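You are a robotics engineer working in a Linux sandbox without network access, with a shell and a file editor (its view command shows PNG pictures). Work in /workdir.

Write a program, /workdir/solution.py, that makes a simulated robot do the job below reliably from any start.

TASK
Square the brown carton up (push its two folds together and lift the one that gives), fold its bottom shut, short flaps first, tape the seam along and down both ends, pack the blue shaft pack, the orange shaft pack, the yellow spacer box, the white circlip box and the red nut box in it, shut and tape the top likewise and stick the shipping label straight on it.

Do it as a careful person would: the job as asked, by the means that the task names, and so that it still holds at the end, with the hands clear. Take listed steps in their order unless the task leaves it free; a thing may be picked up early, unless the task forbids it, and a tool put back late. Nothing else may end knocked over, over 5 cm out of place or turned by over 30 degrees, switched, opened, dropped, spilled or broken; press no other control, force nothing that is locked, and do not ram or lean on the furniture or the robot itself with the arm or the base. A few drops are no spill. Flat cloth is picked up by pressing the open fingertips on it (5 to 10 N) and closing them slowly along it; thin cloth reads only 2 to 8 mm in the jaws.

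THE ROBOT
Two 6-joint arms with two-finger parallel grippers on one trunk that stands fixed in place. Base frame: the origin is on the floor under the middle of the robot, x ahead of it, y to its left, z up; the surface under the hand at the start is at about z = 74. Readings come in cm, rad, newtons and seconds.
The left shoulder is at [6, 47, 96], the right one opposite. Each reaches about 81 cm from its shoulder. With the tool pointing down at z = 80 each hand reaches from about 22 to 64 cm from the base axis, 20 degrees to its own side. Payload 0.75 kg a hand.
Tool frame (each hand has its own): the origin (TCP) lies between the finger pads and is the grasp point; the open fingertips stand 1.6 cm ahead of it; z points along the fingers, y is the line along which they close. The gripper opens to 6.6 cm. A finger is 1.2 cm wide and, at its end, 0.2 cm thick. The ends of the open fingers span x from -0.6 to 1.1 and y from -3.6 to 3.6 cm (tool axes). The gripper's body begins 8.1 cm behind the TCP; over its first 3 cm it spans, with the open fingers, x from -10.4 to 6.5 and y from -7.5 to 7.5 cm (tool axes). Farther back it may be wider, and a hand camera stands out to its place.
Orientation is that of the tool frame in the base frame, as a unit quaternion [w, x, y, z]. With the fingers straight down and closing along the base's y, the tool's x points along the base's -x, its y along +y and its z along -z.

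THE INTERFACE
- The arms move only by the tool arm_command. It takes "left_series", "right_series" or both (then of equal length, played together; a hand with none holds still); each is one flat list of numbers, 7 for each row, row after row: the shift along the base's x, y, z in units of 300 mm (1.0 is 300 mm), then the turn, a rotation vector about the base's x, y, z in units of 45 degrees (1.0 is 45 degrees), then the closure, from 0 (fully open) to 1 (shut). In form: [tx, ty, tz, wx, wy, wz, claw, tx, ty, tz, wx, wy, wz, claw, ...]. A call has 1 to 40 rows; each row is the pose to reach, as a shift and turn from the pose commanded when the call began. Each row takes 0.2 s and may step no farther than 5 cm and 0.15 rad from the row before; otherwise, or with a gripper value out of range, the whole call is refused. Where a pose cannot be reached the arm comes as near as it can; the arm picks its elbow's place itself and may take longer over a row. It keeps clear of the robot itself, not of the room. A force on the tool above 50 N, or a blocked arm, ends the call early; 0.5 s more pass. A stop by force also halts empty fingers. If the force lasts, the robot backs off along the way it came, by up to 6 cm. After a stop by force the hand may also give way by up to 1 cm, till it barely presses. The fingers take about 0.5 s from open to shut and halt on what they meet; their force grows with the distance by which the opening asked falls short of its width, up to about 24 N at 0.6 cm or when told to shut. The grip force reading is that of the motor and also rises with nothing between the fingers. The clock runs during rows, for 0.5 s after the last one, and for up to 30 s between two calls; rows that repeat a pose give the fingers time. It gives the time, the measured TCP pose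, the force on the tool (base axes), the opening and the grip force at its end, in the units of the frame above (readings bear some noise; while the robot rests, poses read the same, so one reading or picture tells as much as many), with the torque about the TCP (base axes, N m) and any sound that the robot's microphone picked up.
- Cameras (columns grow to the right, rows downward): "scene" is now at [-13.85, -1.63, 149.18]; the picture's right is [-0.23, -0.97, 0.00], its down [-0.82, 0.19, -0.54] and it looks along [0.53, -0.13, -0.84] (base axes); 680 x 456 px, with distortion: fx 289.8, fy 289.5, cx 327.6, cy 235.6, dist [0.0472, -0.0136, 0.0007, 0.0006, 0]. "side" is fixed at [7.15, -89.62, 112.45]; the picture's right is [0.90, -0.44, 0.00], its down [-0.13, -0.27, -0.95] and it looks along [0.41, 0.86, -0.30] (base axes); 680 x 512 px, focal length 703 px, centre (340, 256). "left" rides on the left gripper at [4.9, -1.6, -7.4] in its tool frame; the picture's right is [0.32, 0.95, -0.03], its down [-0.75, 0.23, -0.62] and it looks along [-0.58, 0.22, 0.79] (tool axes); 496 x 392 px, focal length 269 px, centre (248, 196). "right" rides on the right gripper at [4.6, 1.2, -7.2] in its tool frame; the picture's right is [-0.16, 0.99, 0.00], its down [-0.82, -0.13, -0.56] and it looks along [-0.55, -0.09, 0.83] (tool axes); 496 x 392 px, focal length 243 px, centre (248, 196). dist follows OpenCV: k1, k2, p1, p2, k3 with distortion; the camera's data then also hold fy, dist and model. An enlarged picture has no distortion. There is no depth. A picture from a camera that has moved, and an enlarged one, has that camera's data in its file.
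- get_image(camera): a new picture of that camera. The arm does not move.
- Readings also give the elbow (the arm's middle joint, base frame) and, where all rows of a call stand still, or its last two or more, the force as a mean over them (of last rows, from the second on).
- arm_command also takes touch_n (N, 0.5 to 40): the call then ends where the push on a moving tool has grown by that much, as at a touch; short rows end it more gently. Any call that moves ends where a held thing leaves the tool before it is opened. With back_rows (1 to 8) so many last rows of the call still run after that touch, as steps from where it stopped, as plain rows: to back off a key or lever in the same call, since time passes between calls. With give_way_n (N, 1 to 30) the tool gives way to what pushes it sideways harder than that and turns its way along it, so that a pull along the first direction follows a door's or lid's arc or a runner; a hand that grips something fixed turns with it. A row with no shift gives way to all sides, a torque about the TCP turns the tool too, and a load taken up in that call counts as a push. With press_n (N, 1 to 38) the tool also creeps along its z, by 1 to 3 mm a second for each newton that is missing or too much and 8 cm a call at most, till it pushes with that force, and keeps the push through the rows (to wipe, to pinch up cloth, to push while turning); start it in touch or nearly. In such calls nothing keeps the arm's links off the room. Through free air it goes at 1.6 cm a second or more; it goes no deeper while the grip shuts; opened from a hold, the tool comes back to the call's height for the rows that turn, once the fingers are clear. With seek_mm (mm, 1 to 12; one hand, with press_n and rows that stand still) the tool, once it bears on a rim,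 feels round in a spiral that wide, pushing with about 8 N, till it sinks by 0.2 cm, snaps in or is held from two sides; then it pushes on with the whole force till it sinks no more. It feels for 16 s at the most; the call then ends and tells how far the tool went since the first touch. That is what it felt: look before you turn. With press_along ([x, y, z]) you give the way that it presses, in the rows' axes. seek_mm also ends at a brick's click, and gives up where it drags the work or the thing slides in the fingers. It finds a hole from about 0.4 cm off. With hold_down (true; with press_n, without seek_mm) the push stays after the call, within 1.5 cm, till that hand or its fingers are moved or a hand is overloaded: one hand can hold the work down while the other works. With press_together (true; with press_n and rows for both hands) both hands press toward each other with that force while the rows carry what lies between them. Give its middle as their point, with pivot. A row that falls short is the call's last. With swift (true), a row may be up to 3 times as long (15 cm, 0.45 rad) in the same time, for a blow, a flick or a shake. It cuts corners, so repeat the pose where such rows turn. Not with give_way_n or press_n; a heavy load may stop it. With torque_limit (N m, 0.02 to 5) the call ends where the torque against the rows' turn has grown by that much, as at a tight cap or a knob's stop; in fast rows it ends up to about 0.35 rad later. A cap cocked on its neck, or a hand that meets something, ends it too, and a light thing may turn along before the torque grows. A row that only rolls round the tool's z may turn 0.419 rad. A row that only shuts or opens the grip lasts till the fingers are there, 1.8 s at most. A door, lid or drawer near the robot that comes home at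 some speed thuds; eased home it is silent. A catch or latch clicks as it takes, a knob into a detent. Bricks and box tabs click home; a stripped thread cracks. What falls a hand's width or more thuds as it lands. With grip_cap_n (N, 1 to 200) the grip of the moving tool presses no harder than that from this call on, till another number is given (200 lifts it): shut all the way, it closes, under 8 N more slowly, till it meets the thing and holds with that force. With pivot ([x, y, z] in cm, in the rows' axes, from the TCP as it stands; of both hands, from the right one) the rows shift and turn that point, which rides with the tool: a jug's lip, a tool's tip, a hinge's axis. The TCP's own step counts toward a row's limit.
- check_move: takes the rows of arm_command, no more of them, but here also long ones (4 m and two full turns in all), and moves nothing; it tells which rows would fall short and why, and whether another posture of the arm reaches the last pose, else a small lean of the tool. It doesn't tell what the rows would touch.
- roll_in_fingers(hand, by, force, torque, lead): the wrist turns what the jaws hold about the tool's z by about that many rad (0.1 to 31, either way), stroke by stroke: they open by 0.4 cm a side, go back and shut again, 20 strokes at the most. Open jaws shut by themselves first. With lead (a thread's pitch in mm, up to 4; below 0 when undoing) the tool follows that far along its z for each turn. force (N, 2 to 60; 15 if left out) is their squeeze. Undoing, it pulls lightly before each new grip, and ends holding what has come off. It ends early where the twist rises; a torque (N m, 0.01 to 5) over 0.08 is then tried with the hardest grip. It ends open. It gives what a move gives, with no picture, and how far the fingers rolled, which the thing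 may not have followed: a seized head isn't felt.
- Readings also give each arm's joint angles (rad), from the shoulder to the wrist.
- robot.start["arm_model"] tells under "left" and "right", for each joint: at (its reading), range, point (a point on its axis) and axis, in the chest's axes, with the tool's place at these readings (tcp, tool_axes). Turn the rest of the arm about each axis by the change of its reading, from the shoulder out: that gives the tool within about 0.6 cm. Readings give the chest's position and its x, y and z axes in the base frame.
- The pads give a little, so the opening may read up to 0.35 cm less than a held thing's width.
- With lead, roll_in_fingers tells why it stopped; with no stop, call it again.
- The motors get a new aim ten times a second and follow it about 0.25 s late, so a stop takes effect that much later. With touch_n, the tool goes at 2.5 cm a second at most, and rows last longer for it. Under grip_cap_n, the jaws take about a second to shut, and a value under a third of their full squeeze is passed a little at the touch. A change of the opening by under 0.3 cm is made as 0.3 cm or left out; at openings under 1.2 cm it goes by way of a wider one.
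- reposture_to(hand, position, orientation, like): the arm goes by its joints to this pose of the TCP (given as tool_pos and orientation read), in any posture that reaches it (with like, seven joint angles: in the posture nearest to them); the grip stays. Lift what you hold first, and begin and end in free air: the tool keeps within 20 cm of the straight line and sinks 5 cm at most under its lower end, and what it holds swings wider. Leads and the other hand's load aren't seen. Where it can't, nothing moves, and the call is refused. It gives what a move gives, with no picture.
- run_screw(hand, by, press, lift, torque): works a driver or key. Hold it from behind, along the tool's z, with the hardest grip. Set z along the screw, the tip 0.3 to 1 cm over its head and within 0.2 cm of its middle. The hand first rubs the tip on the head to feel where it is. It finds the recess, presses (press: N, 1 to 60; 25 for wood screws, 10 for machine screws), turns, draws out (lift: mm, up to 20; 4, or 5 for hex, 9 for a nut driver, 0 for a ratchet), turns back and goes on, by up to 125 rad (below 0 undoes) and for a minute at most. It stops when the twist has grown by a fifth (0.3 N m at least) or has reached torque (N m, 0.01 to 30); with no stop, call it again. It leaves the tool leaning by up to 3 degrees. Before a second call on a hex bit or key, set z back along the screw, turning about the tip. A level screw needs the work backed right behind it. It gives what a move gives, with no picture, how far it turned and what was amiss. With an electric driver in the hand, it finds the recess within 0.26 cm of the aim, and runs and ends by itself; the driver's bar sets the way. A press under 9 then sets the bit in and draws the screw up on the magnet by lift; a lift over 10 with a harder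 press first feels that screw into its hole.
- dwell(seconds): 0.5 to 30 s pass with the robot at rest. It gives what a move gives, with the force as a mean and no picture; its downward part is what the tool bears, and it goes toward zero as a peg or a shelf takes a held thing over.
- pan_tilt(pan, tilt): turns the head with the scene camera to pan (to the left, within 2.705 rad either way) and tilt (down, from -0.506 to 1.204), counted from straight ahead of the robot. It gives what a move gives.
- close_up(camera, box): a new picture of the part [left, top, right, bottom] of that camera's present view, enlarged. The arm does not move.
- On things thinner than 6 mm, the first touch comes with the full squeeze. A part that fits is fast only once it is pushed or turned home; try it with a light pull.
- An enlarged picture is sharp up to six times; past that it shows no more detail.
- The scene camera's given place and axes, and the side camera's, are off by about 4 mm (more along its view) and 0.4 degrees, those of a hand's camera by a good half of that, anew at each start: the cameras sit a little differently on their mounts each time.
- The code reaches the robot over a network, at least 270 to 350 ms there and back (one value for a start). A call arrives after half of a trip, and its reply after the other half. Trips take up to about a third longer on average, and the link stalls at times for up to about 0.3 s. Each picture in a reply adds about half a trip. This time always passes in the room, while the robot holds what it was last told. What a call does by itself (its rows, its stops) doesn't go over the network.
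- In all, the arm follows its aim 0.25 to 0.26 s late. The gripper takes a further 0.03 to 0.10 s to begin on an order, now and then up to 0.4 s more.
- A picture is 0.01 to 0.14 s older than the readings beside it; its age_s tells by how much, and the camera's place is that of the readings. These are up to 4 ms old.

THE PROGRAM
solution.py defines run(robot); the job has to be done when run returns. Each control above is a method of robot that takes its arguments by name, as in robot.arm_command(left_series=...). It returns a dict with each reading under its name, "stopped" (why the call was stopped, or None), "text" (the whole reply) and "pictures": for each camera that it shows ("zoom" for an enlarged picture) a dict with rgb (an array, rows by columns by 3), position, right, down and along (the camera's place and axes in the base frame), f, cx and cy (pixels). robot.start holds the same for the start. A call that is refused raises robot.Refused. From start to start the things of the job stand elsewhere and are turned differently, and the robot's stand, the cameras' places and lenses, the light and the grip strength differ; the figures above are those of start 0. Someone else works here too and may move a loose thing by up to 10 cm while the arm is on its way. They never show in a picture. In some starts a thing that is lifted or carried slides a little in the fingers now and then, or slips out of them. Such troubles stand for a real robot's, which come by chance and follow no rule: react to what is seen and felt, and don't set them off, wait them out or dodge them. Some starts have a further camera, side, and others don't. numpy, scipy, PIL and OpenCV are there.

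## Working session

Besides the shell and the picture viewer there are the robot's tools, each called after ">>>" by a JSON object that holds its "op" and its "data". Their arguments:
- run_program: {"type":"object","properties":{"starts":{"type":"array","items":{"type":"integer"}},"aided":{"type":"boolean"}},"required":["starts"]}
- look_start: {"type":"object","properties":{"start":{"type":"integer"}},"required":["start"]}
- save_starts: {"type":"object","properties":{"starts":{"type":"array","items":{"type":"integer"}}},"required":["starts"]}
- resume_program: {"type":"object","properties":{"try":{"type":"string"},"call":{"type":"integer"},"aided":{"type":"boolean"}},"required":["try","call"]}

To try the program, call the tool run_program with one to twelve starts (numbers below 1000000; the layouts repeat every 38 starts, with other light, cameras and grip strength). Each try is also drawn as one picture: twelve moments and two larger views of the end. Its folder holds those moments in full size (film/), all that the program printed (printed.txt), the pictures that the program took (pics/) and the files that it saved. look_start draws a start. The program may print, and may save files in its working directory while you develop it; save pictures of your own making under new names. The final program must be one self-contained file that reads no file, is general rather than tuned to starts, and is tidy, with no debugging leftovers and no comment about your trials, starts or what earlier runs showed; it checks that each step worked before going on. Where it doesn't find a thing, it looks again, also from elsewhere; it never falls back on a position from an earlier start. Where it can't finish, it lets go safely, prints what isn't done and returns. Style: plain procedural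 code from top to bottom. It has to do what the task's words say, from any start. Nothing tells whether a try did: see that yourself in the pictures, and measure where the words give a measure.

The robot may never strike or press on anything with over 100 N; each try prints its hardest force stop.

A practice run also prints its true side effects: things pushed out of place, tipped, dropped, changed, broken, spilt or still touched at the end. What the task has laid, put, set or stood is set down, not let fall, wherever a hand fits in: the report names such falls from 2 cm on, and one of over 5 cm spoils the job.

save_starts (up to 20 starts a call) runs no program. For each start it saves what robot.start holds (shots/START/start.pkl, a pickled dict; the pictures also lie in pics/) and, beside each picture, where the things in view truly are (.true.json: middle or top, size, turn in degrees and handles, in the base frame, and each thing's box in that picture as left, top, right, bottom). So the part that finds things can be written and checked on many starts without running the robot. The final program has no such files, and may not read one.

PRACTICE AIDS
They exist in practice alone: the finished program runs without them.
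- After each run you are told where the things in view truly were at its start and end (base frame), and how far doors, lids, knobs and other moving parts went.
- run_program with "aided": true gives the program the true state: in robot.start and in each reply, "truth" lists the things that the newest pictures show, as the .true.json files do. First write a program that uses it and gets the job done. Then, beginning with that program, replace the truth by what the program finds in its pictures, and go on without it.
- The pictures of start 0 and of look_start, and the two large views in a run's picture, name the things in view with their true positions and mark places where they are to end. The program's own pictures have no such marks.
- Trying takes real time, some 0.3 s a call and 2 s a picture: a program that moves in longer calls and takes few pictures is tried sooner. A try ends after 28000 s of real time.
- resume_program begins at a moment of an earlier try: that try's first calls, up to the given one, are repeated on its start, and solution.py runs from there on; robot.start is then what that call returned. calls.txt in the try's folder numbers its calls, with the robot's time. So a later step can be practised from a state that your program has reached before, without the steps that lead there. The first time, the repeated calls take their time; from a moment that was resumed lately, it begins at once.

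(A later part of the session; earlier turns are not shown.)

```bash
cd /workdir && cat prog/l_pack.py
```

```text
# ------------------------------------------------------------------ packing

FLOOR = BOARD / 2 - HINGE_HEIGHTS[1]
# Where things go in the carton, as u, w and the height that they rest on: the packs side by side, the boxes in a row on them.
PACK_SLOTS = [(0, across, FLOOR) for across in (2.5, -2.5)]
BOX_SLOTS = [(way, 0, FLOOR + 2.8) for way in (8.8, -8.2, 0.3)]
BOX_CORNER = np.array([28.0, 32.0])   # boxes that are in the way go as near to here as they can
# Ways to take a pack or box, the easiest first: from which end, and how far the hand leans along it and across it.
MOVING_GRIPS = sorted(itertools.product((0, 180), range(-32, 57, 8), (0, 7, -7, 13, -13, 20, -20, 26, -26)),
                      key=lambda grip: abs(grip[1]) + 3 * abs(grip[2]))
LIFTING_GRIPS = [grip for grip in MOVING_GRIPS if grip[1] <= 32]
DRAWING_GRIPS = sorted(itertools.product((0, 180), range(-12, 49, 12), (0, 9, -9, 18, -18, 25, -25, 31, -31, 34, -34)),
                       key=lambda grip: abs(grip[1] - 13) + 3 * abs(grip[2]))


def splay_flaps():
    """Bends the upper flaps outward to give a hand room between them."""
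    see_standing()
    bend_flaps_outward(X, -Y)
    for hand in HANDS:
        park(hand)
    see_standing(SPREAD, (SPREAD[0], *OPEN[1:]))
    if max(world["upper flaps"][::2]) > -4:
        raise Trouble("the flaps do not stay apart")


@functools.cache
def leaning_fingers(end, slant, sideways):
    return turn(Z, end) @ turn(X, sideways) @ tool(lean(X, slant), x=-X)


def around(block, end, slant, sideways, back=0.0, offset=0.0, play=1.8):
    """A pose with a finger on each side of a pack or box. The hand leans by slant along it and by sideways across it."""
    half = block[2]
    opening = min(2 * half[1] + play, FULL_OPENING)
    fingers = leaning_fingers(end, slant, sideways)
    lowest = 0.55 + (opening / 2 - 0.6) * abs(cos_sin(sideways)[1]) + 0.6 * abs(cos_sin(slant)[1])
    depth = 0.4 + min(half[2] - lowest, 0.8)
    return in_frame(block, [offset, 0, 0.4] - (depth / fingers[2, 2] + back) * fingers[:, 2], fingers, opening)


def route_around(block, grip, offset=0.0):
    return [around(block, *grip, back, offset, play) for back, play in ((10, 1.8), (3.5, 1.8), (0, 1.8), (0, 0.8))]


def weight_to_allow(name):
    """A box may weigh nearly as much as a pack."""
    return max(world["weights"][name], 4.3)


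def likely_grips(hand, name, block, grips, offset, weight, margin=0.08, least=0.0):
    """Those of the grips that a hand has the reach, the strength and the room for."""
    fingers = block[1] @ np.array([leaning_fingers(*grip) for grip in grips])
    tips = block[0] + offset * block[1][:, 0] + 0.4 * Z - fingers[:, :, 2] / fingers[:, 2:, 2] / 2
    joints = postures_for(hand, tips, fingers)
    fit = (joint_margin(joints).max(1) > margin) & (strength_to_spare(hand, tips, fingers, weight) > 0.3)
    if fit.any():
        fit[fit] = clearance(hand, joints[fit, 0], 2 * block[2][1] + 1, (name, "table", *HANDS)) > least
    return list(itertools.compress(grips, fit))


def room_to_grip(hand, name, block, grip):
    """How much room a hand has to take a pack or box that lies like this block."""
    return room_along(hand, route_around(block, grip) + [around((block[0] + 5 * Z, *block[1:]), *grip)], (name, "table", *HANDS))


def route_into(hand, name, slot, slant, pitch, carried_at, opening):
    """Poses that lower a thing, whose middle is at carried_at in the tool's axes, into a slot. The hand leans to the carton's middle."""
    inward, half = SIDE[hand] * X, things[name][2]
    fingers = turn(X, 4.6 * slot[1]) @ tool(lean(inward, slant), x=-inward)
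    return [on_carton(slot + (half[2] + 0.3 + 0.1 * abs(slot[1]) + up) * Z - fingers @ carried_at, fingers, opening)
            for up in (15 - slot[2] + half[0] * abs(cos_sin(pitch)[1]), 2, 0)]


def packing_plan(name, block, slots, reserve=0.0):
    """The best hand, grip, slot and slant in the carton for a thing that lies like this block, or None."""
    @functools.cache
    def room_at_table(hand, grip):
        return room_to_grip(hand, name, block, grip)

    @functools.cache
    def room_in_carton(hand, slot, slant, pitch):
        return room_along(hand, route_into(hand, name, slot, slant, pitch, -0.8 * Z, 2 * block[2][1] + 1), ("table", *HANDS))

    def awkwardness(hand, grip, slot, slant):
        roll = 4.6 * slot[1] * SIDE[hand] - grip[2]
        return abs(grip[1]) + 3 * abs(grip[2]) + abs(roll) + 5 * abs(slant - grip[1]) + 40 * slots.index(slot) * (name in BOXES)

    grips = upright(LIFTING_GRIPS, 13 if name in PACKS else 7)
    plans = sorted(((hand, grip, slot, grip[1] + pitch) for hand in HANDS
                    for grip in likely_grips(hand, name, block, grips, 0, weight_to_allow(name) + 0.4 * reserve)
                    for slot in slots for pitch in (0, 4, -8, 8, -16)), key=lambda plan: awkwardness(*plan))
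    for least, least_inside in ((1.0, 0.3), (0.2 + 0.7 * reserve, 0.35 * reserve - 0.1), (0.2 + 0.7 * reserve, 1.45 * reserve - 1.2)):
        for hand, grip, slot, slant in plans:
            if room_at_table(hand, grip) > least and room_in_carton(hand, slot, slant, slant - grip[1]) > least_inside:
                return hand, grip, slot, slant
    return None


def drawn(block, offset, swing, pull, lift=0.0):
    """Where a pack that is held at an offset from its middle lies, when it is swung round its other end, pulled and lifted."""
    (middle, axes, half), end = block, np.sign(offset)
    turned = axes @ turn(Z, swing) @ turn(Y, -end * np.degrees(lift / (2 * half[0])))
    return middle + end * ((half[0] + pull) * turned[:, 0] - half[0] * axes[:, 0]), turned, half


def stages_of(name, draws):
    """How a pack lies before and after each stroke (swing, pull) of the draws (hand, offset, strokes)."""
    stages = [things[name]]
    for _, offset, strokes in draws:
        for stroke in strokes:
            stages.append(drawn(stages[-1], offset, *stroke))
    return stages


def drawing_route(name, draw, grip):
    """Poses that take a pack near one end, draw it over the table and leave it. Out of leaning fingers it rolls a little away."""
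    offset, stages, tilt = draw[1], stages_of(name, [draw]), leaning_fingers(*grip)[1, 2]
    middle, axes, half = stages[-1]
    before_rolling = (middle - 3.5 * tilt * abs(tilt) * axes[:, 1], axes, half)
    return (route_around(stages[0], grip, offset) + [around(drawn(block, offset, 0, 0, 1.3), *grip, 0, offset, 0.8) for block in stages]
            + [around(before_rolling, *grip, back, offset, 0.8) for back in (0, 0.3, 6)])


def trips(before, after, offset):
    """Whether the end of a pack that lies on the table would be pushed against the mat's edge."""
    gaps = [gap_to(middle - np.sign(offset) * half[0] * axes[:, 0], [world["mat"]]) for middle, axes, half in (before, after)]
    return gaps[0] > -2 and gaps[1] < min(gaps[0], 2)


def upright(grips, most):
    """Those of the grips that lean across the thing by no more than this."""
    return [grip for grip in grips if abs(grip[2]) <= most]


def search_draws(name, slots, careful, least):
    """Searches for draws that bring a pack to where it can be lifted. Gives them and the grip for the first, or None.

    A careful plan leaves its later draws a reserve, as a pack does not end just where it is drawn to.
    """
    def gaps(block):
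        return gaps_to(outline_of(block), all_but(name)).min(1)

    def offer(effort, block, grips, draws):
        way_to_go = min(length((block[0] - shoulder(hand)) * FLAT) for hand in HANDS)
        if grips:
            heapq.heappush(queue, (effort + way_to_go, draws, effort, block, grips))

    def offer_new_draws(effort, block, draws):
        for hand, share in itertools.product(HANDS, (0.88, -0.88, 0.6, -0.6) if name in PACKS else (0.6, -0.6)):
            offer(effort + 18 - 12 * abs(share), block, upright(DRAWING_GRIPS, 25 if draws and careful else 90), draws + [(hand, share * block[2][0], ())])

    @functools.cache
    def best_grip(draw):
        return most_room(draw[0], first_grips[draw], lambda *grip: drawing_route(name, draw, grip), (name, "table", *HANDS), 0.3)

    first_gaps, first_grips, queue, seen = gaps(things[name]) - 0.4, {}, [], set()
    offer_new_draws(0, things[name], [])
    while queue and len(seen) < 12000:
        _, draws, effort, block, grips = heapq.heappop(queue)
        hand, offset, strokes = draws[-1]
        state = (hand, offset, not strokes, *np.round(block[0] / 2), round(yaw_of(block[1][:, 0]) / 8))
        if state in seen or (gaps(block) < np.minimum(1.6 if draws[1:] and careful else 0.8, first_gaps)).any():
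            continue
        if draws[1:] and best_grip(draws[0])[0] < least:
            continue
        seen.add(state)
        grips = likely_grips(hand, name, block, grips, offset, 0, 0.14 if draws[1:] and careful else 0.04, 0 if draws[1:] else least + 0.4)
        if not grips:
            continue
        first_grips.setdefault(draws[0], grips)
        for swing, pull in ((8, 0), (-8, 0), (0, 3), (0, -3)):
            after = drawn(block, offset, swing, pull)
            if gap_to(after[0], [world["table top"]]) < -5 and (pull >= 0 or not trips(block, after, offset)):
                offer(effort + 1 + 2 * (pull < 0), after, upright(grips, 90 if pull >= 0 else 18 if careful else 25),
                      draws[:-1] + [(hand, offset, (*strokes, (swing, pull)))])
        if strokes:
            offer_new_draws(effort + abs(grips[0][2]) / 6, block, draws)
            if packing_plan(name, block, slots, 1.0) and best_grip(draws[0])[0] > least:
                note("search", len(seen), len(draws))  # dev
                return draws, best_grip(draws[0])[1]
    note("search", len(seen), "failed")  # dev
    return None


def drawing_plan(name, slots):
    return search_draws(name, slots, True, -0.4) or search_draws(name, slots, False, -0.4) or search_draws(name, slots, False, -1.0)


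def cleared_drawing_plan(name, slots):
    """Moves the boxes off the way that a thing is best drawn along, and gives the plan for drawing it."""
    boxes = {box: solids.pop(box) for box in BOXES if box in solids}
    plan = drawing_plan(name, slots)
    solids.update(boxes)
    for margin in (3, 9) if plan else ():
        clear_boxes([(middle, axes, half + margin) for middle, axes, half in stages_of(name, plan[0])], 1)
        if among_boxes := drawing_plan(name, slots):
            return among_boxes
    return None


def draw_nearer(name, draws, grip):
    """A pack is too heavy to lift at arm's length, so it is first drawn nearer by one end."""
    hand = draws[0][0]
    note("draw", name, hand, draws[0][1], "".join({8: "L", -8: "R", 3: "p", -3: "X"}[sum(s)] for s in draws[0][2]), grip)  # dev
    park(OTHER[hand])
    come_around(hand, name, lambda: drawing_route(name, draws[0], grip))
    route = drawing_route(name, draws[0], grip)
    move(step=0.9, hold=1, **{hand: route[2:4]})
    set_jaws(0, [hand], SQUEEZES[name])
    show("end grip", [hand])  # dev
    if not gripped(hand, name):
        raise Trouble(f"the {name} is not in the jaws")
    move(step=0.4, hold=1, push={hand: world["weights"][name] / 2 * Z}, **{hand: [(*route[4][:2], 0)]})
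    move(step=0.8, swing=3, **{hand: [(*pose[:2], 0) for pose in route[5:-3]]})
    show("drawn", [hand])  # dev
    move(step=0.4, push={hand: 0 * Z}, **{hand: [(*route[-3][:2], 0)]})
    move(hold=3, **{hand: [(*route[-2][:2], 5.5)]})
    move(**{hand: [(*route[-1][:2], 5.5)]})
    note_place(name, stages_of(name, draws[:1])[-1])
    note("expected", things[name][0], yaw_of(things[name][1][:, 0]))  # dev
    if not confirmed(name, look(hand)):
        park(hand)
        find(name)


def raking_route(name, side, share, yaw, angle, beyond):
    """Poses that hook the shut fingers over a thing's top edge on one side, and draw it back, though not against the mat's edge."""
    (middle, axes, half), away = things[name], heading(yaw)
    fingers, spot = tool(lean(away, angle), x=-Z), half * share * heading(side + 90)
    tip = spot + half * (heading(side) + Z) + beyond * (away - 0.33 * Z) - 0.6 * fingers[:, 0]
    pull = np.clip(abs(gap_to(middle + axes @ (spot - half * heading(side)), [world["mat"]])), 1.5, 4)
    return [in_frame(things[name], tip - back * away + up * Z, fingers, 0) for back, up in ((4, 7), (0, 2), (0, 0), (pull, 0), (pull, 5))]


def raking_plan(name):
    """The hand, and the numbers for the raking route, with which a thing is raked onto free table; or None."""
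    middle, axes, half = things[name]
    spots = list(itertools.product((90, 270), (0.8, -0.8, 0.92, -0.92))) * (name in PACKS) + [(side, 0) for side in (0, 90, 180, 270)]
    for beyond, angle, swivel, hand, (side, share) in itertools.product((1, 0.6), (54, 61, 48), (0, 8, -8, 16, -16), HANDS, spots):
        yaw = swivel + yaw_of((middle - shoulder(hand)) @ axes + half * share * heading(side + 90))
        route = raking_route(name, side, share, yaw, angle, beyond)
        raked_part = (route[3][0] * FLAT + middle * Z - 3 * axes @ heading(yaw), axes, np.minimum(half, 4))
        if heading(yaw) @ heading(side) > 0.75 and gap_to_others(name, raked_part) > 0.3 and room_along(hand, route, (name, "table", *HANDS)) > -0.3:
            return hand, (side, share, yaw, angle, beyond)
    return None


def rake_nearer(name):
    """What lies too far off to be gripped is raked a little nearer."""
    plan = raking_plan(name)
    note("rake", name, plan)  # dev
    if not plan:
        raise Trouble(f"the {name} is out of reach")
    hand, way = plan
    park(OTHER[hand])
    come_around(hand, name, lambda: raking_route(name, *way))
    route = raking_route(name, *way)
    move(step=0.5, **{hand: route[2:3]})
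    exert(**{hand: -10 * Z})
    move(step=0.3, **{hand: route[3:4]})
    exert(**{hand: 0 * Z})
    move(**{hand: route[4:]})
    park(hand)
    find(name)


def moving_plan(name, suits):
    """The hand, grip and block with which a box gets to a free spot that suits(block), near to the left arm, or None."""
    def with_fingers(block):
        return (*block[:2], block[2] + 1.6 * Y)

    def awkwardness(hand, grip):
        lack = -min(strength_to_spare(hand, *around(things[name], *grip)[:2], weight_to_allow(name) + 1.5), 0)
        return abs(grip[1]) + 3 * abs(grip[2]) + 3 * min(lack, 15)

    middle, _, half = things[name]
    others = [with_fingers(things[box]) for box in BOXES if box != name and box in solids]
    spots = np.array(sorted(itertools.product(range(22, 60), range(-10, 51), [middle[2]]), key=lambda spot: length(spot[:2] - BOX_CORNER)))
    spots = spots[(gap_to(spots, [world["table top"]]) < -3.2) & (gap_to(spots, all_but(name)) > 4.5)]
    rooms = {hand: {grip: room_to_grip(hand, name, things[name], grip) for grip in sorted(MOVING_GRIPS, key=functools.partial(awkwardness, hand))}
             for hand in HANDS}
    for least, hand in itertools.product((0.5, 0, -0.4, -0.7, -1), HANDS):
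        grips = {}
        for grip in (grip for grip, room in rooms[hand].items() if room > least):
            grips.setdefault((*grip[:2], 0), grip)
        for spot, yaw in itertools.product(spots if grips else (), (90, -90, 60, -120, 120, -60, 0, 180)):
            goal = (spot, turn(Z, yaw), half)
            if gap_to(outline_of(goal), others).min() > 1 and gap_to_others(name, with_fingers(goal)) > 1 and suits(goal):
                for squared in likely_grips(hand, name, goal, list(grips), 0, 0):
                    if room_to_grip(hand, name, goal, squared) > 0.7:
                        return hand, grips[squared], goal
    return None


def shifting_plan(name, hand, grip):
    """The shortest free shift of a box to where the hand need not lean across it, or None."""
    block, squared = things[name], (*grip[:2], 0)
    least_gaps = np.minimum(gaps_to(outline_of(block), all_but(name)).min(1) - 0.3, 0.8)
    least_room = min(room_to_grip(hand, name, block, grip) - 0.3, 0.3)
    for far, yaw in itertools.product(range(2, 21), range(0, 360, 15)):
        stages = [(block[0] + way * heading(yaw), *block[1:]) for way in np.linspace(1, far, far // 2 + 1)]
        if (gap_to(stages[-1][0], [world["table top"]]) < -4 and likely_grips(hand, name, stages[-1], [squared], 0, world["weights"][name])
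                and (gaps_to([outline_of(stage) for stage in stages], all_but(name)).min(1) > least_gaps).all()
                and room_to_grip(hand, name, stages[-1], squared) > 0.9
                and all(room_to_grip(hand, name, stage, grip) > least_room for stage in stages)):
            return far * heading(yaw)
    return None


def shift_box(name, hand, grip, shift):
    """Shifts a box just above the table, so that it cannot fall."""
    grasp(hand, name, lambda: route_around(things[name], grip))
    move(step=0.6, **{hand: [shifted(hand, way) for way in (0.5 * Z, shift + 0.5 * Z, shift)]})
    show("shifted", [hand])  # dev
    leave(hand, (things[name][0] + shift, *things[name][1:]))
    park(hand)
    if not confirmed(name, look_closely(corners_of(*things[name]), 5)):
        raise Trouble(f"the {name} has not come along")


def move_aside(name, hand, grip, goal):
    """Carries a box to the goal. From fingers that lean across it, it drops easily; these only shift it to where it can be gripped squarely."""
    note("aside", name, hand, grip, things[name][0], goal[0], yaw_of(goal[1][:, 0]))  # dev
    if abs(grip[2]) > 7 and (shift := shifting_plan(name, hand, grip)) is not None:
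        note("SHIFT", shift)  # dev
        shift_box(name, hand, grip, shift)
        grip = (*grip[:2], 0)
    if abs(grip[2]) > 7: note("NOSHIFT")  # dev
    take(hand, name, lambda: route_around(things[name], grip))
    put_down(hand, goal)
    park(hand)


def well_placed(name, zones, margin, block):
    """Whether a box would be out of the zones, and could be taken while the carton stands open at the packing place."""
    if gap_to(outline_of(block), zones).min() < margin:
        return False
    x, y, yaw = world["packing place"]
    with carton_imagined(carton_blocks([x, y, world["table"] + CARTON_HALF[2]], turn(Z, yaw), SPREAD, SHUT)):
        return any(room_to_grip("left", name, block, grip) > 0.8 for grip in likely_grips("left", name, block, MOVING_GRIPS, 0, 0))


def clear_boxes(zones, rounds):
    """Moves the boxes out of the zones. From the second round on, all are moved closer together to make room."""
    boxes = sorted((name for name in BOXES if name in solids), key=lambda name: length(find(name)[0][:2] - BOX_CORNER))
    for k, name in enumerate(boxes * rounds):
        misplaced = [box for box in boxes if not well_placed(box, zones, 0, things[box])]
        if name in misplaced or (misplaced and k >= len(boxes)):
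            plan = moving_plan(name, functools.partial(well_placed, name, zones, 0.7))
            if plan and (name in misplaced or length(plan[2][0] - things[name][0]) > 1.2):
                move_aside(name, *plan)


def make_room():
    """Moves the boxes away from where the carton is going to be handled."""
    middle, axes, half = find(CARTON)
    needed = [(middle - 24 * axes[:, 0], axes, np.array([4.0, 3.0, 9.0])), (middle - 22 * axes[:, 0], axes, np.array([3.5, 13.5, 9.0])),
              (*standing_frame(*world["packing place"]), CARTON_HALF + [2, 2, 20])]
    clear_boxes(needed, 3)
    if any(gap_to(outline_of(things[name]), needed).min() < -1 for name in BOXES):
        raise Trouble("a box is in the carton's way")


def slipped_in(name, slots):
    """Looks whether a thing that has left the fingers over the carton lies in it. If so, it is noted as packed."""
    (middle, axes, half), carton = things[name], things[CARTON]
    if gap_to(middle, [carton]) > 0:
        return False
    slot = min(slots, key=lambda slot: length(carton[0] + carton[1] @ slot - middle))
    start = middle * FLAT + (carton[0][2] + slot[2] + half[2]) * Z
    for hand in HANDS:
        if view := peek(hand, start):
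            _, agreement, seen = best_fit(view, name.split()[0], hidden_part(view), lambda n: as_parts([(start + n[:3], axes @ turn(Z, n[3]), half)]),
                                          [[0, 0, 0, yaw] for yaw in (0, 15, -15)], [1.5, 1.5, 0.3, 10], 0.4)
            dev_view("slipped", view); note("slipped in", name, agreement, seen)  # dev
            park(hand)
            if agreement > 0.55 and seen > 0.3:
                world["packed"][name] = slot
                del solids[name]
                return True
    return False


def pack(name):
    """Puts a pack or box into one of the free slots."""
    slots = [slot for slot in (PACK_SLOTS if name in PACKS else BOX_SLOTS) if slot not in world["packed"].values()]
    see_standing()
    if slipped_in(name, slots):
        return
    find(name)
    for _ in range(9):
        plan = packing_plan(name, things[name], slots)
        if plan:
            break
        if name in BOXES and (detour := moving_plan(name, lambda block: packing_plan(name, block, slots))):
            move_aside(name, *detour)
        elif drawing := cleared_drawing_plan(name, slots):
            draw_nearer(name, *drawing)
        else:
            rake_nearer(name)
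    if not plan:
        raise Trouble(f"no hand can bring the {name} to the carton")
    hand, grip, slot, slant = plan
    note("plan", name, plan)  # dev
    park(OTHER[hand])
    take(hand, name, lambda: route_around(things[name], grip))

    def route():
        return route_into(hand, name, slot, slant, slant - grip[1], arms[hand]["weight point"], 0)

    travel(hand, route())
    see_in_hand(hand)
    see_standing()
    above, nearly, down = route()
    move(step=1, hold=1, **{hand: [above, nearly]})
    move(step=0.4, hold=1, **{hand: [down]})
    show("down", [hand]); dev_inside(hand)  # dev
    if pose_now(hand)[0][2] > down[0][2] + 1.4 or not gripped(hand, name):
        raise Trouble(f"the {name} does not get down into the carton")
    release(hand, min(2 * things[name][2][1] + 1.2, FULL_OPENING))
    world["packed"][name] = slot
    move(step=1.2, **{hand: [shifted(hand, above[0] - down[0])]})
    dev_inside(hand)  # dev
    park(hand)
```

```bash
cd /workdir && cat prog/n_run.py
```

```text
# ------------------------------------------------------------------ the job

def back_away(hand):
    """Draws a hand back from what it is near, as far as that goes on a straight line."""
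    with contextlib.suppress(Trouble):
        for _ in range(4):
            if clearance(hand, arms[hand]["joints"][None], arms[hand]["opening"])[0] < 2.5:
                withdraw(hand, 5)


def free_hand(hand):
    """Puts back what a hand still holds, lets go of the rest and parks the arm."""
    name = arms[hand]["holds"]
    if name and gripped(hand, name) and carried_frame(hand)[0][2] > things[name][0][2] + 1:
        back_away(hand)
        put_down(hand, things[name])
    else:
        if name:
            note_place(name, lying_under(name, carried_frame(hand)))
        release(hand, min(float(reading(hand, "width")) + 2.5, FULL_OPENING))
    back_away(hand)
    park(hand)


def free_hands():
    """Brings both hands clear after a step has gone wrong."""
    for action in [lambda: exert(left=0 * Z, right=0 * Z)] + [functools.partial(free_hand, hand) for hand in HANDS[::-1] * 2]:
        try:
            action()
        except Trouble as trouble:
            note("RECOVERY", str(trouble))  # dev
            print(f"While clearing the hands: {trouble}.")


def run(robot):
    wake_up(robot)
    steps = [("finding the things", survey),
             ("making room", make_room),
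             ("squaring the carton up", square_up),
             ("standing it on its top", stand_up),
             ("laying the tape gun ready", lambda: slide_gun([GUN_SLANT])),
             ("bringing the carton to the taping place", lambda: carry_by_flaps(world["taping place"])),
             ("shutting and taping its bottom", seal),
             ("bringing it to the packing place", lambda: carry_by_ends(world["packing place"])),
             ("turning it over", lambda: carry_by_ends(world["packing place"], 1)),
             ("spreading its flaps", splay_flaps),
             *[(f"packing the {name}", functools.partial(pack, name)) for name in PACKS + BOXES],
             ("bringing it back to the taping place", lambda: carry_by_flaps(world["taping place"])),
             ("shutting and taping its top", seal),
             ("putting the tape gun back", put_gun_back),
             ("sticking the label on", stick_label)]
    failures = 0
    steps = dev_steps(steps)  # dev
    while steps and failures < 5:
        try:
            steps[0][1]()
            steps, failures = steps[1:], 0
            DEV["left"] = len(steps); ckpt(steps[0][0] if steps else "DONE")  # dev
        except Trouble as trouble:
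            dev_trouble(trouble)  # dev
            print(f"Trouble in {steps[0][0]}: {trouble}.")
            failures += 1
            free_hands()
    if steps:
        print("Not done: " + ", ".join(title for title, _ in steps) + ".")
```

```bash
cd /workdir && cat prog/a_core.py | sed -n 1,330p
```

```text
"""Squares a carton up, shuts and tapes its bottom, packs it, shuts and tapes its top, and labels it.

Lengths are in cm, forces in newtons and angles in degrees, but joint angles in rad.
A hand's pose is (point between the fingertips, tool axes as columns, opening).
A carton's axes are u (along it, toward the right arm), w (across it, away from the robot) and Z.
"""
import contextlib
import functools
import heapq
import itertools
import re

import cv2
import numpy as np
from scipy.optimize import least_squares
from scipy.spatial import cKDTree
from scipy.spatial.transform import Rotation

X, Y, Z = np.eye(3)
FLAT = np.array([1.0, 1.0, 0.0])
CUBE = np.array(list(itertools.product((-1.0, 1.0), repeat=3)))
HANDS = ("left", "right")
OTHER = {"left": "right", "right": "left"}
SIDE = {"left": 1.0, "right": -1.0}

link = {}     # the robot and its latest readings
arms = {}     # for each hand: where it was sent, how it is calibrated and what it holds
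world = {}    # what has been found out about the workplace
things = {}   # where each thing was last seen, as a block: (middle, axes, half sizes)
solids = {}   # what the arms keep clear of: name -> list of blocks


class Trouble(Exception):
    """A step did not work out."""


# ------------------------------------------------------------------ geometry

def unit(v):
    return np.asarray(v, float) / np.linalg.norm(v, axis=-1, keepdims=True)


def length(v):
    return np.linalg.norm(v, axis=-1)


def cos_sin(angle):
    return np.cos(np.radians(angle)), np.sin(np.radians(angle))


def matrix_of(rotation_vector):
    return Rotation.from_rotvec(rotation_vector).as_matrix()


def vector_of(rotation_matrix):
    return Rotation.from_matrix(rotation_matrix).as_rotvec()


def turn(axis, angle):
    return matrix_of(unit(axis) * np.radians(angle))


def angle_between(a, b):
    """Angle in rad between two sets of axes."""
    return np.arccos(np.clip(((a * b).sum((-1, -2)) - 1) / 2, -1, 1))


def heading(yaw):
    return np.array([*cos_sin(yaw), 0.0])


def yaw_of(direction):
    return np.degrees(np.arctan2(direction[1], direction[0]))


def corners_of(middle, axes, half):
    return middle + CUBE * half @ axes.T


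def shift_between(block, other):
    """How far the corner of a block that moves most is from its place in the other."""
    return length(corners_of(*block) - corners_of(*other)).max()


def in_frame(frame, tip, fingers, opening):
    """A pose that is given in the own frame of a thing."""
    return frame[0] + frame[1] @ tip, frame[1] @ fingers, opening


def lean(toward, angle):
    """Straight down, swung toward a level direction."""
    c, s = cos_sin(angle)
    return s * unit(toward) - c * Z


def tool(z, x=None, y=None):
    """Tool axes with the fingers along z and with x or y as near as can be to the one given."""
    z = unit(z)
    x = unit(np.cross(y, z) if x is None else x - z * (z @ x))
    return np.column_stack([x, np.cross(z, x), z])


# ------------------------------------------------------------------ the arms' model

UPPER_ARM, FOREARM, ELBOW_KINK = 30.59, 30.0, 0.196
TCP_TO_TIP = np.array([0.25, 0.0, 1.6])
WRIST_TO_TIP = TCP_TO_TIP + 19.97 * Z
FULL_OPENING = 6.6
JOINT_LOW = np.array([-3.054, -1.815, 0.58, -3.054, -1.832, -3.054])
JOINT_HIGH = np.array([3.054, 1.221, 3.0, 3.054, 2.199, 3.054])
JOINT_STIFFNESS = np.array([200.0, 250.0, 420.0, 110.0, 200.0, 20.0])
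LOAD_FRICTION = np.array([0, 0.52, 0, 0, 0, 0])
AS_BUILT = np.zeros(11)   # a calibration: six joint offsets, the shoulder's shift and its tilt

# Balls (x, y, z from the fingertips, radius) that fill a finger and the rest of the left hand.
FINGER_BALLS = np.array([[0, 0.2, -0.4, 0.45], [0, 0.6, -2.6, 1.0], [-0.2, 1.1, -5.2, 1.7], [-0.2, 1.2, -7.8, 2.2]])
HAND_BALLS = np.array([[x, y, -11.0, 1.35] for x in (-2.2, 1.8) for y in (-6.2, -4.1, -1.6, 1.6, 4.1, 6.2)] + [[-0.2, y, -11.0, 1.35] for y in (-6.2, 6.2)]
                      + [[4.6, -1.2, -9.6, 1.6], [-9.3, 0, -13.2, 3.0], [-4.5, 0, -15.5, 3.0],
                         [0, 0, -14.5, 3.3], [0, 0, -18.0, 3.3], [0, 0, -21.6, 3.5]])
FOREARM_BALLS = np.array([[0.22, 5.0], [0.45, 3.5], [0.65, 3.0], [0.82, 3.0], [1.0, 4.0]])   # share of the way to the elbow, radius


def shoulder(hand):
    return np.array([6.0, 47.0 * SIDE[hand], 96.0])


def joint_turn(axis, angles):
    i, j = (axis + 1) % 3, (axis + 2) % 3
    m = np.zeros(np.shape(angles) + (3, 3))
    m[..., axis, axis] = 1
    m[..., i, i] = m[..., j, j] = np.cos(angles)
    m[..., j, i] = np.sin(angles)
    m[..., i, j] = -m[..., j, i]
    return m


def arm_points(hand, joints, calibration=None):
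    """Fingertip point, tool axes, wrist and elbow for one posture or for rows of postures."""
    cal = arms[hand]["calibration"] if calibration is None else calibration
    q = np.moveaxis(joints + cal[:6], -1, 0)
    waist = matrix_of([cal[9], cal[10], 0]) @ joint_turn(2, -SIDE[hand] * q[0])
    elbow = shoulder(hand) + cal[6:9] + (waist @ joint_turn(1, q[1] + ELBOW_KINK))[..., 2] * UPPER_ARM
    forearm = waist @ joint_turn(1, q[1] + q[2])
    wrist = elbow + forearm[..., 2] * FOREARM
    axes = forearm @ joint_turn(2, -SIDE[hand] * q[3]) @ joint_turn(1, q[4]) @ joint_turn(2, -SIDE[hand] * q[5])
    return wrist + axes @ WRIST_TO_TIP, axes, wrist, elbow


def postures_for(hand, tips, axes):
    """Both wrist postures for each of n poses (n, 2, 6); too far a pose gives a straight elbow."""
    cal, sign = arms[hand]["calibration"], -SIDE[hand]
    base = matrix_of([cal[9], cal[10], 0])
    out = (tips - axes @ WRIST_TO_TIP - shoulder(hand) - cal[6:9]) @ base
    reach = np.clip(length(out), 1.0, UPPER_ARM + FOREARM - 1e-6)
    azimuth, slope = np.arctan2(out[:, 1], out[:, 0]), np.arctan2(length(out[:, :2]), out[:, 2])
    upper = slope - np.arccos((UPPER_ARM ** 2 + reach ** 2 - FOREARM ** 2) / (2 * UPPER_ARM * reach)) - ELBOW_KINK
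    fore = slope + np.arccos((FOREARM ** 2 + reach ** 2 - UPPER_ARM ** 2) / (2 * FOREARM * reach))
    m = np.swapaxes(base @ joint_turn(2, azimuth) @ joint_turn(1, fore), 1, 2) @ axes
    both = [[sign * azimuth, upper, fore - upper, sign * np.arctan2(flip * m[:, 1, 2], flip * m[:, 0, 2]),
             flip * np.arccos(np.clip(m[:, 2, 2], -1, 1)), sign * np.arctan2(flip * m[:, 2, 1], -flip * m[:, 2, 0])]
            for flip in (1, -1)]
    return (np.moveaxis(np.array(both), -1, 0) - cal[:6] + np.pi) % (2 * np.pi) - np.pi


def joint_margin(joints):
    return np.minimum(joints - JOINT_LOW, JOINT_HIGH - joints).min(-1)


def point_rates(hand, joints, offset):
    """A point that rides on the tool, and how far it goes per rad of each joint (n, 3, 6)."""
    tips, axes = arm_points(hand, joints[:, None] + 1e-5 * np.eye(7, 6))[:2]
    points = tips + axes @ offset
    return points[:, 6], np.swapaxes(points[:, :6] - points[:, 6:], 1, 2) / 1e-5


def arm_balls(hand, joints, opening, loaded=True):
    """Middles (n, k, 3) and radii (k) of balls that fill the hand, what it holds and the forearm."""
    tips, axes, wrist, elbow = arm_points(hand, joints)
    balls = np.vstack([FINGER_BALLS, FINGER_BALLS * [1, -1, 1, 1], HAND_BALLS * [1, SIDE[hand], 1, 1]] + [arms[hand]["load"]] * loaded)
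    spread = np.outer(np.r_[[0.5] * 4, [-0.5] * 4, np.zeros(len(balls) - 8)], Y)
    on_hand = tips[:, None] + (balls[:, :3] + np.reshape(opening, (-1, 1, 1)) * spread) @ np.swapaxes(axes, 1, 2)
    on_forearm = wrist[:, None] + FOREARM_BALLS[:, :1] * (elbow - wrist)[:, None]
    return np.concatenate([on_hand, on_forearm], 1), np.r_[balls[:, 3], FOREARM_BALLS[:, 1]]


def gaps_to(points, blocks):
    """For each block, how far each of the points is from it; below zero inside."""
    middles, axes, halves = (np.array(part, float) for part in zip(*blocks))
    beyond = np.abs(np.swapaxes(axes, 1, 2) @ (np.reshape(points, (-1, 3)).T - middles[..., None])) - halves[..., None]
    return np.sqrt((np.maximum(beyond, 0) ** 2).sum(1)) + np.minimum(beyond.max(1), 0)


def gap_to(points, blocks):
    """How far each point is from the nearest of the blocks."""
    return gaps_to(points, blocks).min(0).reshape(np.shape(points)[:-1]) if blocks else np.full(np.shape(points)[:-1], np.inf)


def all_but(*names):
    return [block for name in solids if name not in names for block in solids[name]]


def strength_to_spare(hand, tips, axes, weight):
    """How many kg cm more the shoulder could raise."""
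    tips = tips - shoulder(hand)
    wrist = tips - axes @ WRIST_TO_TIP
    elbow_out = length(wrist * FLAT) / 2 - wrist[..., 2] * np.sqrt(np.abs((UPPER_ARM / length(wrist)) ** 2 - 0.25))
    return 126 - 0.83 * elbow_out - length((0.89 * wrist + (0.36 + 0.136 * weight) * tips) * FLAT)


def clearance(hand, joints, opening, ignore=()):
    """For each posture, the least gap between the arm and the table, the robot and all solids."""
    points, radii = arm_balls(hand, joints, opening)
    x, y, z = np.moveaxis(points, -1, 0)
    platform = np.hypot(np.maximum(x - 18, 0), np.maximum(z - 83.5, 0))
    turrets = np.hypot(np.maximum(np.hypot(x - 6, np.abs(y) - 47) - 8.7, 0), np.maximum(z - 98, 0))
    gaps = [platform - 1.2, turrets - 1.2, gap_to(points, all_but(*ignore))]
    if "table" not in ignore:
        gaps.append(z - world["table"])
    if OTHER[hand] not in ignore:
        other = arms[OTHER[hand]]
        others, other_radii = arm_balls(OTHER[hand], other["joints"][None], other["opening"])
        squares = (points ** 2).sum(-1)[..., None] + (others[0] ** 2).sum(-1) - 2 * points @ others[0].T
        gaps.append((np.sqrt(np.abs(squares)) - other_radii).min(-1))
    return (np.min(gaps, 0) - radii).min(-1)


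def strength_along(hand, joints):
    """The least strength that the shoulder has to spare wherever it rises on a way. Its friction helps it to hold and to lower far more."""
    rising = joints[1:][np.diff(joints[:, 1]) < -0.002]
    return strength_to_spare(hand, *arm_points(hand, rising)[:2], arms[hand]["weight"]).min(initial=99)


# ------------------------------------------------------------------ talking to the robot

def ask(control, **arguments):
    try:
        reply = getattr(link["robot"], control)(**arguments)
    except link["robot"].Refused as refusal:
        note("REFUSED", control, str(refusal))  # dev
        raise Trouble(str(refusal)) from refusal
    dev_reply(control, reply)  # dev
    if "left_tool_pos" in reply:
        link["readings"] = {key: value for key, value in reply.items() if key.startswith(HANDS)}
    return reply


def reading(hand, name):
    return np.array(link["readings"][f"{hand}_{name}"], float)


def joints_now(hand):
    return np.delete(reading(hand, "joint angles"), 2)


def pose_now(hand):
    return arm_points(hand, joints_now(hand))[:2]


def pose_sent(hand):
    return (*arm_points(hand, arms[hand]["joints"])[:2], arms[hand]["opening"])


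def as_command(hand, joints):
    """The TCP pose that the robot has to be told in order to aim its motors at these joint angles."""
    tips, axes = arm_points(hand, joints, AS_BUILT)[:2]
    return tips - axes @ TCP_TO_TIP, axes


def joint_lag(hand, joints, way):
    """How far weight and friction leave each joint from its aim, by the way (-1 to 1) that it last turned."""
    levers = -point_rates(hand, np.atleast_2d(joints), -15 * Z)[1][:, 2].reshape(joints.shape)
    falling = [3.5, 4.2, 11.6, 5.7, 6.4, 3.3] + levers * [0, 0.86, 0.12, 1.3, 0.6, 0]
    rising = [-3.9, -9.3, -7.7, -4.4, -4.6, -4.3] + levers * [0, 0.27, 0.13, 1.2, 0.5, 0]
    return (falling * (1 - way) + rising * (1 + way)) / 2000


def restate_command(hand):
    """Makes the commanded pose known exactly, as it is not after a stop, and tells whether that worked."""
    arm = arms[hand]
    aim = arm["joints"] - joint_lag(hand, arm["joints"], arm["way"])
    point, axes = as_command(hand, aim)
    try:
        reply = ask("reposture_to", hand=hand, position=point.tolist(), like=np.insert(aim, 2, 0).tolist(),
                    orientation=np.roll(Rotation.from_matrix(axes).as_quat(), 1).tolist())
    except Trouble:
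        return False
    arm.update(aim=aim, exact=True)
    if reply["stopped"]:
        for each in HANDS:
            take_stock(each)
    return arm["exact"]


def take_stock(hand):
    """After a stop both arms are told to stay where they are."""
    joints, way = joints_now(hand), np.zeros(6)
    arms[hand].update(joints=joints, way=way, push=np.zeros(3), exact=False, aim=joints - joint_lag(hand, joints, way))


def between(rows, places):
    """Rows read off at fractional row numbers."""
    low = np.minimum(places.astype(int), len(rows) - 2)
    share = (places - low).reshape((-1,) + (1,) * (rows.ndim - 1))
    return rows[low] * (1 - share) + rows[low + 1] * share


def split_steps(sizes):
    """Fractional row numbers that cut each step into as many parts as its size asks for."""
    return np.concatenate([[0.0]] + [k + np.arange(1, n + 1) / n for k, n in enumerate(sizes.astype(int) + 1)])


def keep_point_straight(hand, joints, places):
    """In-between postures whose first three joints keep the hand's working point on its straight line."""
    offset = arms[hand]["working point"]
    wanted = between(point_rates(hand, joints, offset)[0], places)
    joints = between(joints, places)
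    for _ in range(5):
        points, rates = point_rates(hand, joints, offset)
        rates_t = np.swapaxes(rates[..., :3], 1, 2)
        joints[:, :3] += np.linalg.solve(rates_t @ rates[..., :3] + np.eye(3), rates_t @ (wanted - points)[..., None])[..., 0]
    return joints


def motor_rows(hand, joints, openings, push):
    """Rows of: motor aims, joints, ways of turning, push and opening."""
    arm = arms[hand]
    ways = [arm["way"]]
    for change in np.diff(joints, axis=0):
        ways.append(np.clip(ways[-1] + change / 0.003, -1, 1))
    pushes = np.linspace(arm["push"], arm["push"] if push is None else push, len(joints))
```

```bash
cd /workdir && cat prog/a_core.py | sed -n 330,610p
```

```text
    pushes = np.linspace(arm["push"], arm["push"] if push is None else push, len(joints))
    torques = arm["weight"] * point_rates(hand, joints, arm["weight point"])[1][:, 2] * (1 - LOAD_FRICTION * ways)
    torques += np.einsum("ni,nij->nj", pushes, point_rates(hand, joints, arm["working point"])[1])
    bend = torques / 100 / JOINT_STIFFNESS
    return np.column_stack([joints - joint_lag(hand, joints, np.array(ways)) + bend, joints, ways, pushes, openings])


def as_series(hand, rows):
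    """Motor rows as the robot wants them: shifts and turns from the present command, and closures."""
    (point, start), (points, axes) = as_command(hand, arms[hand]["aim"]), as_command(hand, rows[:, :6])
    return np.column_stack([(points - point) / 30, vector_of(axes @ start.T) / (np.pi / 4), np.clip(1 - rows[:, 21] / FULL_OPENING, 0, 1)])


def follow(paths, push=None, **options):
    """Takes the arms along {hand: (rows of joints, openings)}, which begin where they stand.

    push is {hand: force}: what the hand is to exert by the end, and from then on.
    """
    places = split_steps(np.max([np.abs(np.diff(joints, axis=0)).max(1) for joints, _ in paths.values()], 0) / 0.13)
    rows = {hand: motor_rows(hand, keep_point_straight(hand, joints, places), between(openings, places), (push or {}).get(hand))
            for hand, (joints, openings) in paths.items()}
    sizes = []
    for hand in paths:
        rows[hand][0, :6] = arms[hand]["aim"]
        points, axes = as_command(hand, rows[hand][:, :6])
        sizes += [length(np.diff(points, axis=0)) / 4.6, angle_between(axes[1:], axes[:-1]) / 0.14]
    places = split_steps(np.max(sizes, 0))[1:]
    rows = {hand: between(rows[hand], places) for hand in paths}
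    done = 0
    while done < len(places):
        tables = {hand: as_series(hand, rows[hand][done:done + 40]) for hand in paths}
        within_half_turn = np.all([length(table[:, 3:6]) < 3.7 for table in tables.values()], 0)
        count = int(np.append(within_half_turn, False).argmin())
        reply = ask("arm_command", **{f"{hand}_series": tables[hand][:count].ravel().tolist() for hand in paths}, **options)
        stop = reply["stopped"] or " ".join(re.findall(r"\w+ hand out of reach.*", reply["text"]))
        nearest = sum(np.abs(rows[hand][done:done + count, 6:12] - joints_now(hand)).sum(1) for hand in paths).argmin()
        count = min([count] + [max(int(row), nearest + 1) for row in re.findall(r"in row (\d+)", stop)])
        done += count
        for hand in paths:
            row = rows[hand][done - 1]
            arms[hand].update(aim=row[:6], joints=row[6:12], way=row[12:18], push=row[18:21], opening=row[21])
            dev_moved(hand, row, stop, options)  # dev
        if stop:
            return go_on_after(stop, {hand: rows[hand][done - 1:] for hand in paths}, options)
    for hand in paths:
        note_wrist_posture(hand)


def note_wrist_posture(hand):
    """A wrist may come out of its stretched posture on the other side than planned."""
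    arm, astray = arms[hand], (joints_now(hand) - arms[hand]["joints"]) * [0, 0, 0, 1, 0, 1]
    if abs(astray[3]) > np.pi / 2:
        note("FLIPPED", hand)  # dev
        arm.update({key: arm[key] * [1, 1, 1, 1, -1, 1] + np.pi * np.sign(astray) for key in ("joints", "aim")})


def go_on_after(stop, rows, options):
    """Takes up the remaining rows after a harmless stop: a wrist hangs in its stretched posture, or a flap has left the fingers.

    After any other, only a hand that had no part in it takes up its push again.
    """
    named, sent = [hand for hand in HANDS if f"{hand} hand" in stop], {hand: dict(arms[hand]) for hand in HANDS}
    if "out of reach" in stop:
        failed = reset = [hand for hand in named if abs(joints_now(hand)[4]) > 0.15 or not restate_command(hand)]
    else:
        failed, reset = [hand for hand in named if "left the tool" not in stop or arms[hand]["holds"]], HANDS
    for hand in reset:
        take_stock(hand)
    if resumed := [hand for hand in reset if not failed or hand not in (*rows, *failed)]:
        follow({hand: (np.array([arms[hand]["joints"], sent[hand]["joints"]]), np.full(2, sent[hand]["opening"])) for hand in resumed},
               {hand: sent[hand]["push"] for hand in resumed})
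    if failed:
        raise Trouble(stop)
    if paths := {hand: (rest[:, 6:12], rest[:, 21]) for hand, rest in rows.items() if len(rest) > 1}:
        follow(paths, {hand: rest[-1, 18:21] for hand, rest in rows.items()}, **options)


# ------------------------------------------------------------------ moving

def waypoints(routes, step=2.0, swing=7.0):
    """Cuts {hand: poses} into equally many short steps: {hand: (points, axes, openings)}."""
    counts = [max(max(length(poses[k + 1][0] - poses[k][0]) / step, np.degrees(angle_between(poses[k + 1][1], poses[k][1])) / swing)
                  for poses in routes.values()) for k in range(len(next(iter(routes.values()))) - 1)]
    places = split_steps(np.array(counts) * 0.999)
    low = np.minimum(places.astype(int), len(counts) - 1)
    cut = {}
    for hand, poses in routes.items():
        points, axes, openings = (np.array(part, float) for part in zip(*poses))
        turns = vector_of(axes[1:] @ np.swapaxes(axes[:-1], 1, 2))
        cut[hand] = (between(points, places), matrix_of(turns[low] * (places - low)[:, None]) @ axes[low], between(openings, places))
    return cut


def joint_path(hand, points, axes, start=None, slack=6.0):
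    """The smoothest rows of joints through the waypoints, or None.

    The wrist may change over to its other posture where that turns the tool off its course by less than slack.
    """
    options = postures_for(hand, points, axes)
    margins = joint_margin(options)
    unfit = np.where(margins < 0.015, np.inf, np.maximum(0.15 - margins, 0))
    if np.isinf(unfit[1:].min(1)).any():
        return None
    before, after = options[:-1, :, None], options[1:, None]
    halfway = arm_points(hand, (before + after) / 2)[1]
    off = np.degrees(angle_between(halfway, axes[:-1, None, None]) + angle_between(halfway, axes[1:, None, None])
                     - angle_between(axes[:-1], axes[1:])[:, None, None]) / 2
    steps = np.where(off > slack, np.inf, np.abs(after - before).sum(-1) + 0.2 * off)
    if start is None:
        total = unfit[0] + 0.2 * np.abs(options[0] - arms[hand]["joints"]).sum(-1)
    else:
        total = np.where(np.arange(2) == np.abs(options[0] - start).sum(-1).argmin(), 0.0, np.inf)
    came_from = []
    for k in range(len(steps)):
        sums = total[:, None] + steps[k]
        came_from.append(sums.argmin(0))
        total = sums.min(0) + unfit[k + 1]
    if np.isinf(total.min()):
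        return None
    choices = [total.argmin()]
    for origin in came_from[::-1]:
        choices.append(origin[choices[-1]])
    joints = options[np.arange(len(options)), choices[::-1]]
    if start is not None:
        joints[0] = start
    return joints


def room_along(hand, poses, ignore=(), slack=6.0):
    """The least gap that the arm would have, to things or to its joints' ends, on straight lines through the poses; -99 if it cannot follow them."""
    points, axes, openings = waypoints({hand: poses + poses[-1:]}, 3.0, 10.0)[hand]
    joints = joint_path(hand, points, axes, slack=slack)
    return -99.0 if joints is None else np.minimum(clearance(hand, joints, openings, ignore), 12 * joint_margin(joints) - 0.5).min()


def most_room(hand, options, route, ignore=(), enough=1.5):
    """The first of the options whose route(*option) leaves the arm enough room, or else the one that leaves most: (room, option)."""
    rooms = []
    for option in options:
        rooms.append((room_along(hand, route(*option), ignore), option))
        if rooms[-1][0] >= enough:
            break
    return max(rooms, key=lambda pair: pair[0])


def roomiest(hand, options, route, ignore=()):
    room, option = most_room(hand, options, route, ignore)
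    note("roomiest", hand, room, option)  # dev
    if room < -1:
        raise Trouble(f"the {hand} hand has no room")
    return option


def eased_path(hand, points, axes, start, slack):
    """Rows of joints through the waypoints. Where the arm does not quite reach, the tool leans or rolls by a few degrees."""
    across = unit(np.cross(points - shoulder(hand), Z))
    eased = np.array([matrix_of(np.radians(angle) * axis) @ axes
                      for angle in sorted(np.arange(-8, 8.1, 0.5), key=abs) for axis in (across, axes[..., 2])])
    margins = np.array([joint_margin(postures_for(hand, points, each)) for each in eased])
    for leeway, postures in itertools.product((slack, 2.5 * slack), ([0, 1], [0], [1])):
        least = np.argmax(margins[..., postures].max(-1) > 0.02, 0)
        joints = joint_path(hand, points, eased[least, np.arange(len(points))], start, leeway)
        if joints is not None:
            if leeway > slack or least[1:].any(): note("EASED", hand, leeway, postures, least.max() / 8)  # dev
            return joints
    dev_unreachable(hand, (points, axes))  # dev
    raise Trouble(f"the {hand} arm does not reach")


def move(step=2.0, swing=7.0, hold=0, slack=6.0, push=None, options=None, **goals):
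    """Straight moves of one hand or both through lists of poses, step cm and swing degrees to a row at most."""
    routes = {hand: [pose_sent(hand)] + poses for hand, poses in goals.items()}
    longest = max(map(len, routes.values())) + hold
    cut = waypoints({hand: poses + poses[-1:] * (longest - len(poses)) for hand, poses in routes.items()}, step, swing)
    paths = {hand: (eased_path(hand, points, axes, arms[hand]["joints"], slack), openings) for hand, (points, axes, openings) in cut.items()}
    follow(paths, push, **(options or {}))


def shifted(hand, shift, opening=None):
    """The pose that a hand was sent to, shifted."""
    point, axes, present = pose_sent(hand)
    return point + shift, axes, present if opening is None else opening


def withdraw(hand, far):
    """Moves a hand up and out, by the way that leaves it most room."""
    back = -pose_sent(hand)[1][:, 2]
    ways = [unit(way) for way in (back + Z, Z, back + 0.2 * Z, Z + 0.5 * X, Z + unit(shoulder(hand) - pose_sent(hand)[0]))]
    way = max(ways, key=lambda way: sum(min(room_along(hand, [shifted(hand, gone * way)]), gone / 2) for gone in np.linspace(1, far, 4)))
    move(step=1, **{hand: [shifted(hand, far * way)]})


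def set_jaws(opening, hands, squeeze=200):
    rows = 5 if squeeze < 24 else 3
    move(hold=rows, options={"grip_cap_n": squeeze}, **{hand: [shifted(hand, 0, opening)] for hand in hands})


def exert(**pushes):
    """Lets hands that touch something push on it with these forces."""
    move(hold=4, push=pushes, **{hand: [pose_sent(hand)] for hand in pushes})


def joint_line(corners, step):
    corners = np.array(corners)
    return between(corners, split_steps(np.abs(np.diff(corners, axis=0) * [1.5, 1.5, 1.2, 1, 1, 1]).max(1) / step))


def raised(hand, joints, up, back):
    """A posture with the wrist higher and nearer to the shoulder, and the hand turned much as before."""
    tip, axes, wrist, _ = arm_points(hand, joints)
    options = postures_for(hand, (tip + up * Z - back * unit((wrist - shoulder(hand)) * FLAT))[None], axes[None])[0]
    return np.clip(options[np.abs(options - joints).sum(1).argmin()], JOINT_LOW + 0.05, JOINT_HIGH - 0.05)


def free_way(hand, goal, opening):
    """Rows of joints through free air to a posture, by way of one or two higher ones where something is in between."""
    start, chance = arms[hand]["joints"], np.random.default_rng(0)
    ends, candidates = clearance(hand, np.array([start, goal]), opening), [[start, goal]]
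    for size in np.linspace(6, 30, 150):
        first, second = (raised(hand, end, *chance.uniform([0, -0.3], 1) * size) for end in (start, goal))
        middle = raised(hand, start + (goal - start) * chance.uniform(0, 1, 6), *chance.uniform([0, -0.5], 1) * size)
        candidates += [[start, middle, goal], [start, first, second, goal], [start, first, middle, second, goal]]
    candidates.sort(key=lambda corners: np.abs(np.diff(corners, axis=0)).max(1).sum())

    def keeps_clear(joints):
        gone = np.r_[0, np.cumsum(np.abs(np.diff(joints, axis=0)).max(1))]
        near_ends = np.minimum(ends[0] + 4 * gone, ends[1] + 4 * (gone[-1] - gone))
        return (clearance(hand, joints, opening) >= np.minimum(wanted, near_ends - dip)).all()

    for wanted, dip, strength in ((2.4, 0.2, 0), (1.2, 0.2, -3), (0.6, 0.9, -5.4)):
        for corners in candidates:
            joints = joint_line(corners, 0.12)
            if keeps_clear(joints) and keeps_clear(joint_line(corners, 0.025)) and (not arms[hand]["weight"] or strength_along(hand, joints) > strength):
                gaps, strides = clearance(hand, joints, opening), length(np.diff(arm_points(hand, joints)[0], axis=0))
                return between(joints, split_steps(strides / np.maximum(np.minimum(gaps[:-1], gaps[1:]) / 2, 1.5)))
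    note("no way", hand, start, goal, ends)  # dev
    raise Trouble(f"the {hand} arm finds no free way")


def travel_to_posture(hand, goal, opening):
    """Goes through free air to a posture; once more if the wrist has ended the other way round."""
    arm = arms[hand]
    for _ in range(3):
        if np.allclose(arm["joints"], goal, atol=1e-3) and np.isclose(arm["opening"], opening):
            return
        if not arm["exact"] and clearance(hand, arm["joints"][None], arm["opening"])[0] > 2.5:
            restate_command(hand)
        joints = free_way(hand, goal, max(opening, arm["opening"]))
        follow({hand: (joints, np.interp(np.arange(len(joints)), [0, min(4, len(joints) - 1)], [arm["opening"], opening]))})
        if not arm["exact"] or np.abs(joints_now(hand) - arm["joints"]).max() > (0.5 if arm["weight"] else 0.07):
            restate_command(hand)


def travel(hand, poses, slack=6.0):
    """Goes through free air to the first pose, in a posture from which the others can be followed."""
    points, axes, _ = waypoints({hand: poses + poses[-1:]}, 3.0, 10.0)[hand]
    travel_to_posture(hand, eased_path(hand, points, axes, None, slack)[0], poses[0][2])


def park(hand):
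    """Takes an arm out of the scene camera's view of the table."""
    travel_to_posture(hand, np.array([-0.25, -0.5, 1.75, 0.0, 1.3, 0.0]), arms[hand]["opening"])


def let_go_of_load(hand):
    arms[hand].update({"holds": None, "load": np.zeros((0, 4)), "working point": np.zeros(3), "weight point": np.zeros(3), "weight": 0.0})


def wake_up(robot):
    for table in (link, arms, world, things, solids):
        table.clear()
    link.update(robot=robot, readings={key: value for key, value in robot.start.items() if key.startswith(HANDS)})
    world.update({"table": 74.0, "table felt": False, "camera": np.zeros(6), "casts": {}, "packed": {}, "corner angle": 2.0,
                  "upper flaps": OPEN, "lower flaps": OPEN, "weights": dict(LIKELY_WEIGHTS)})
    for hand in HANDS:
        arms[hand] = {"calibration": AS_BUILT, "opening": FULL_OPENING}
        let_go_of_load(hand)
        take_stock(hand)
        restate_command(hand)
    for hand in HANDS:
        park(hand)
```

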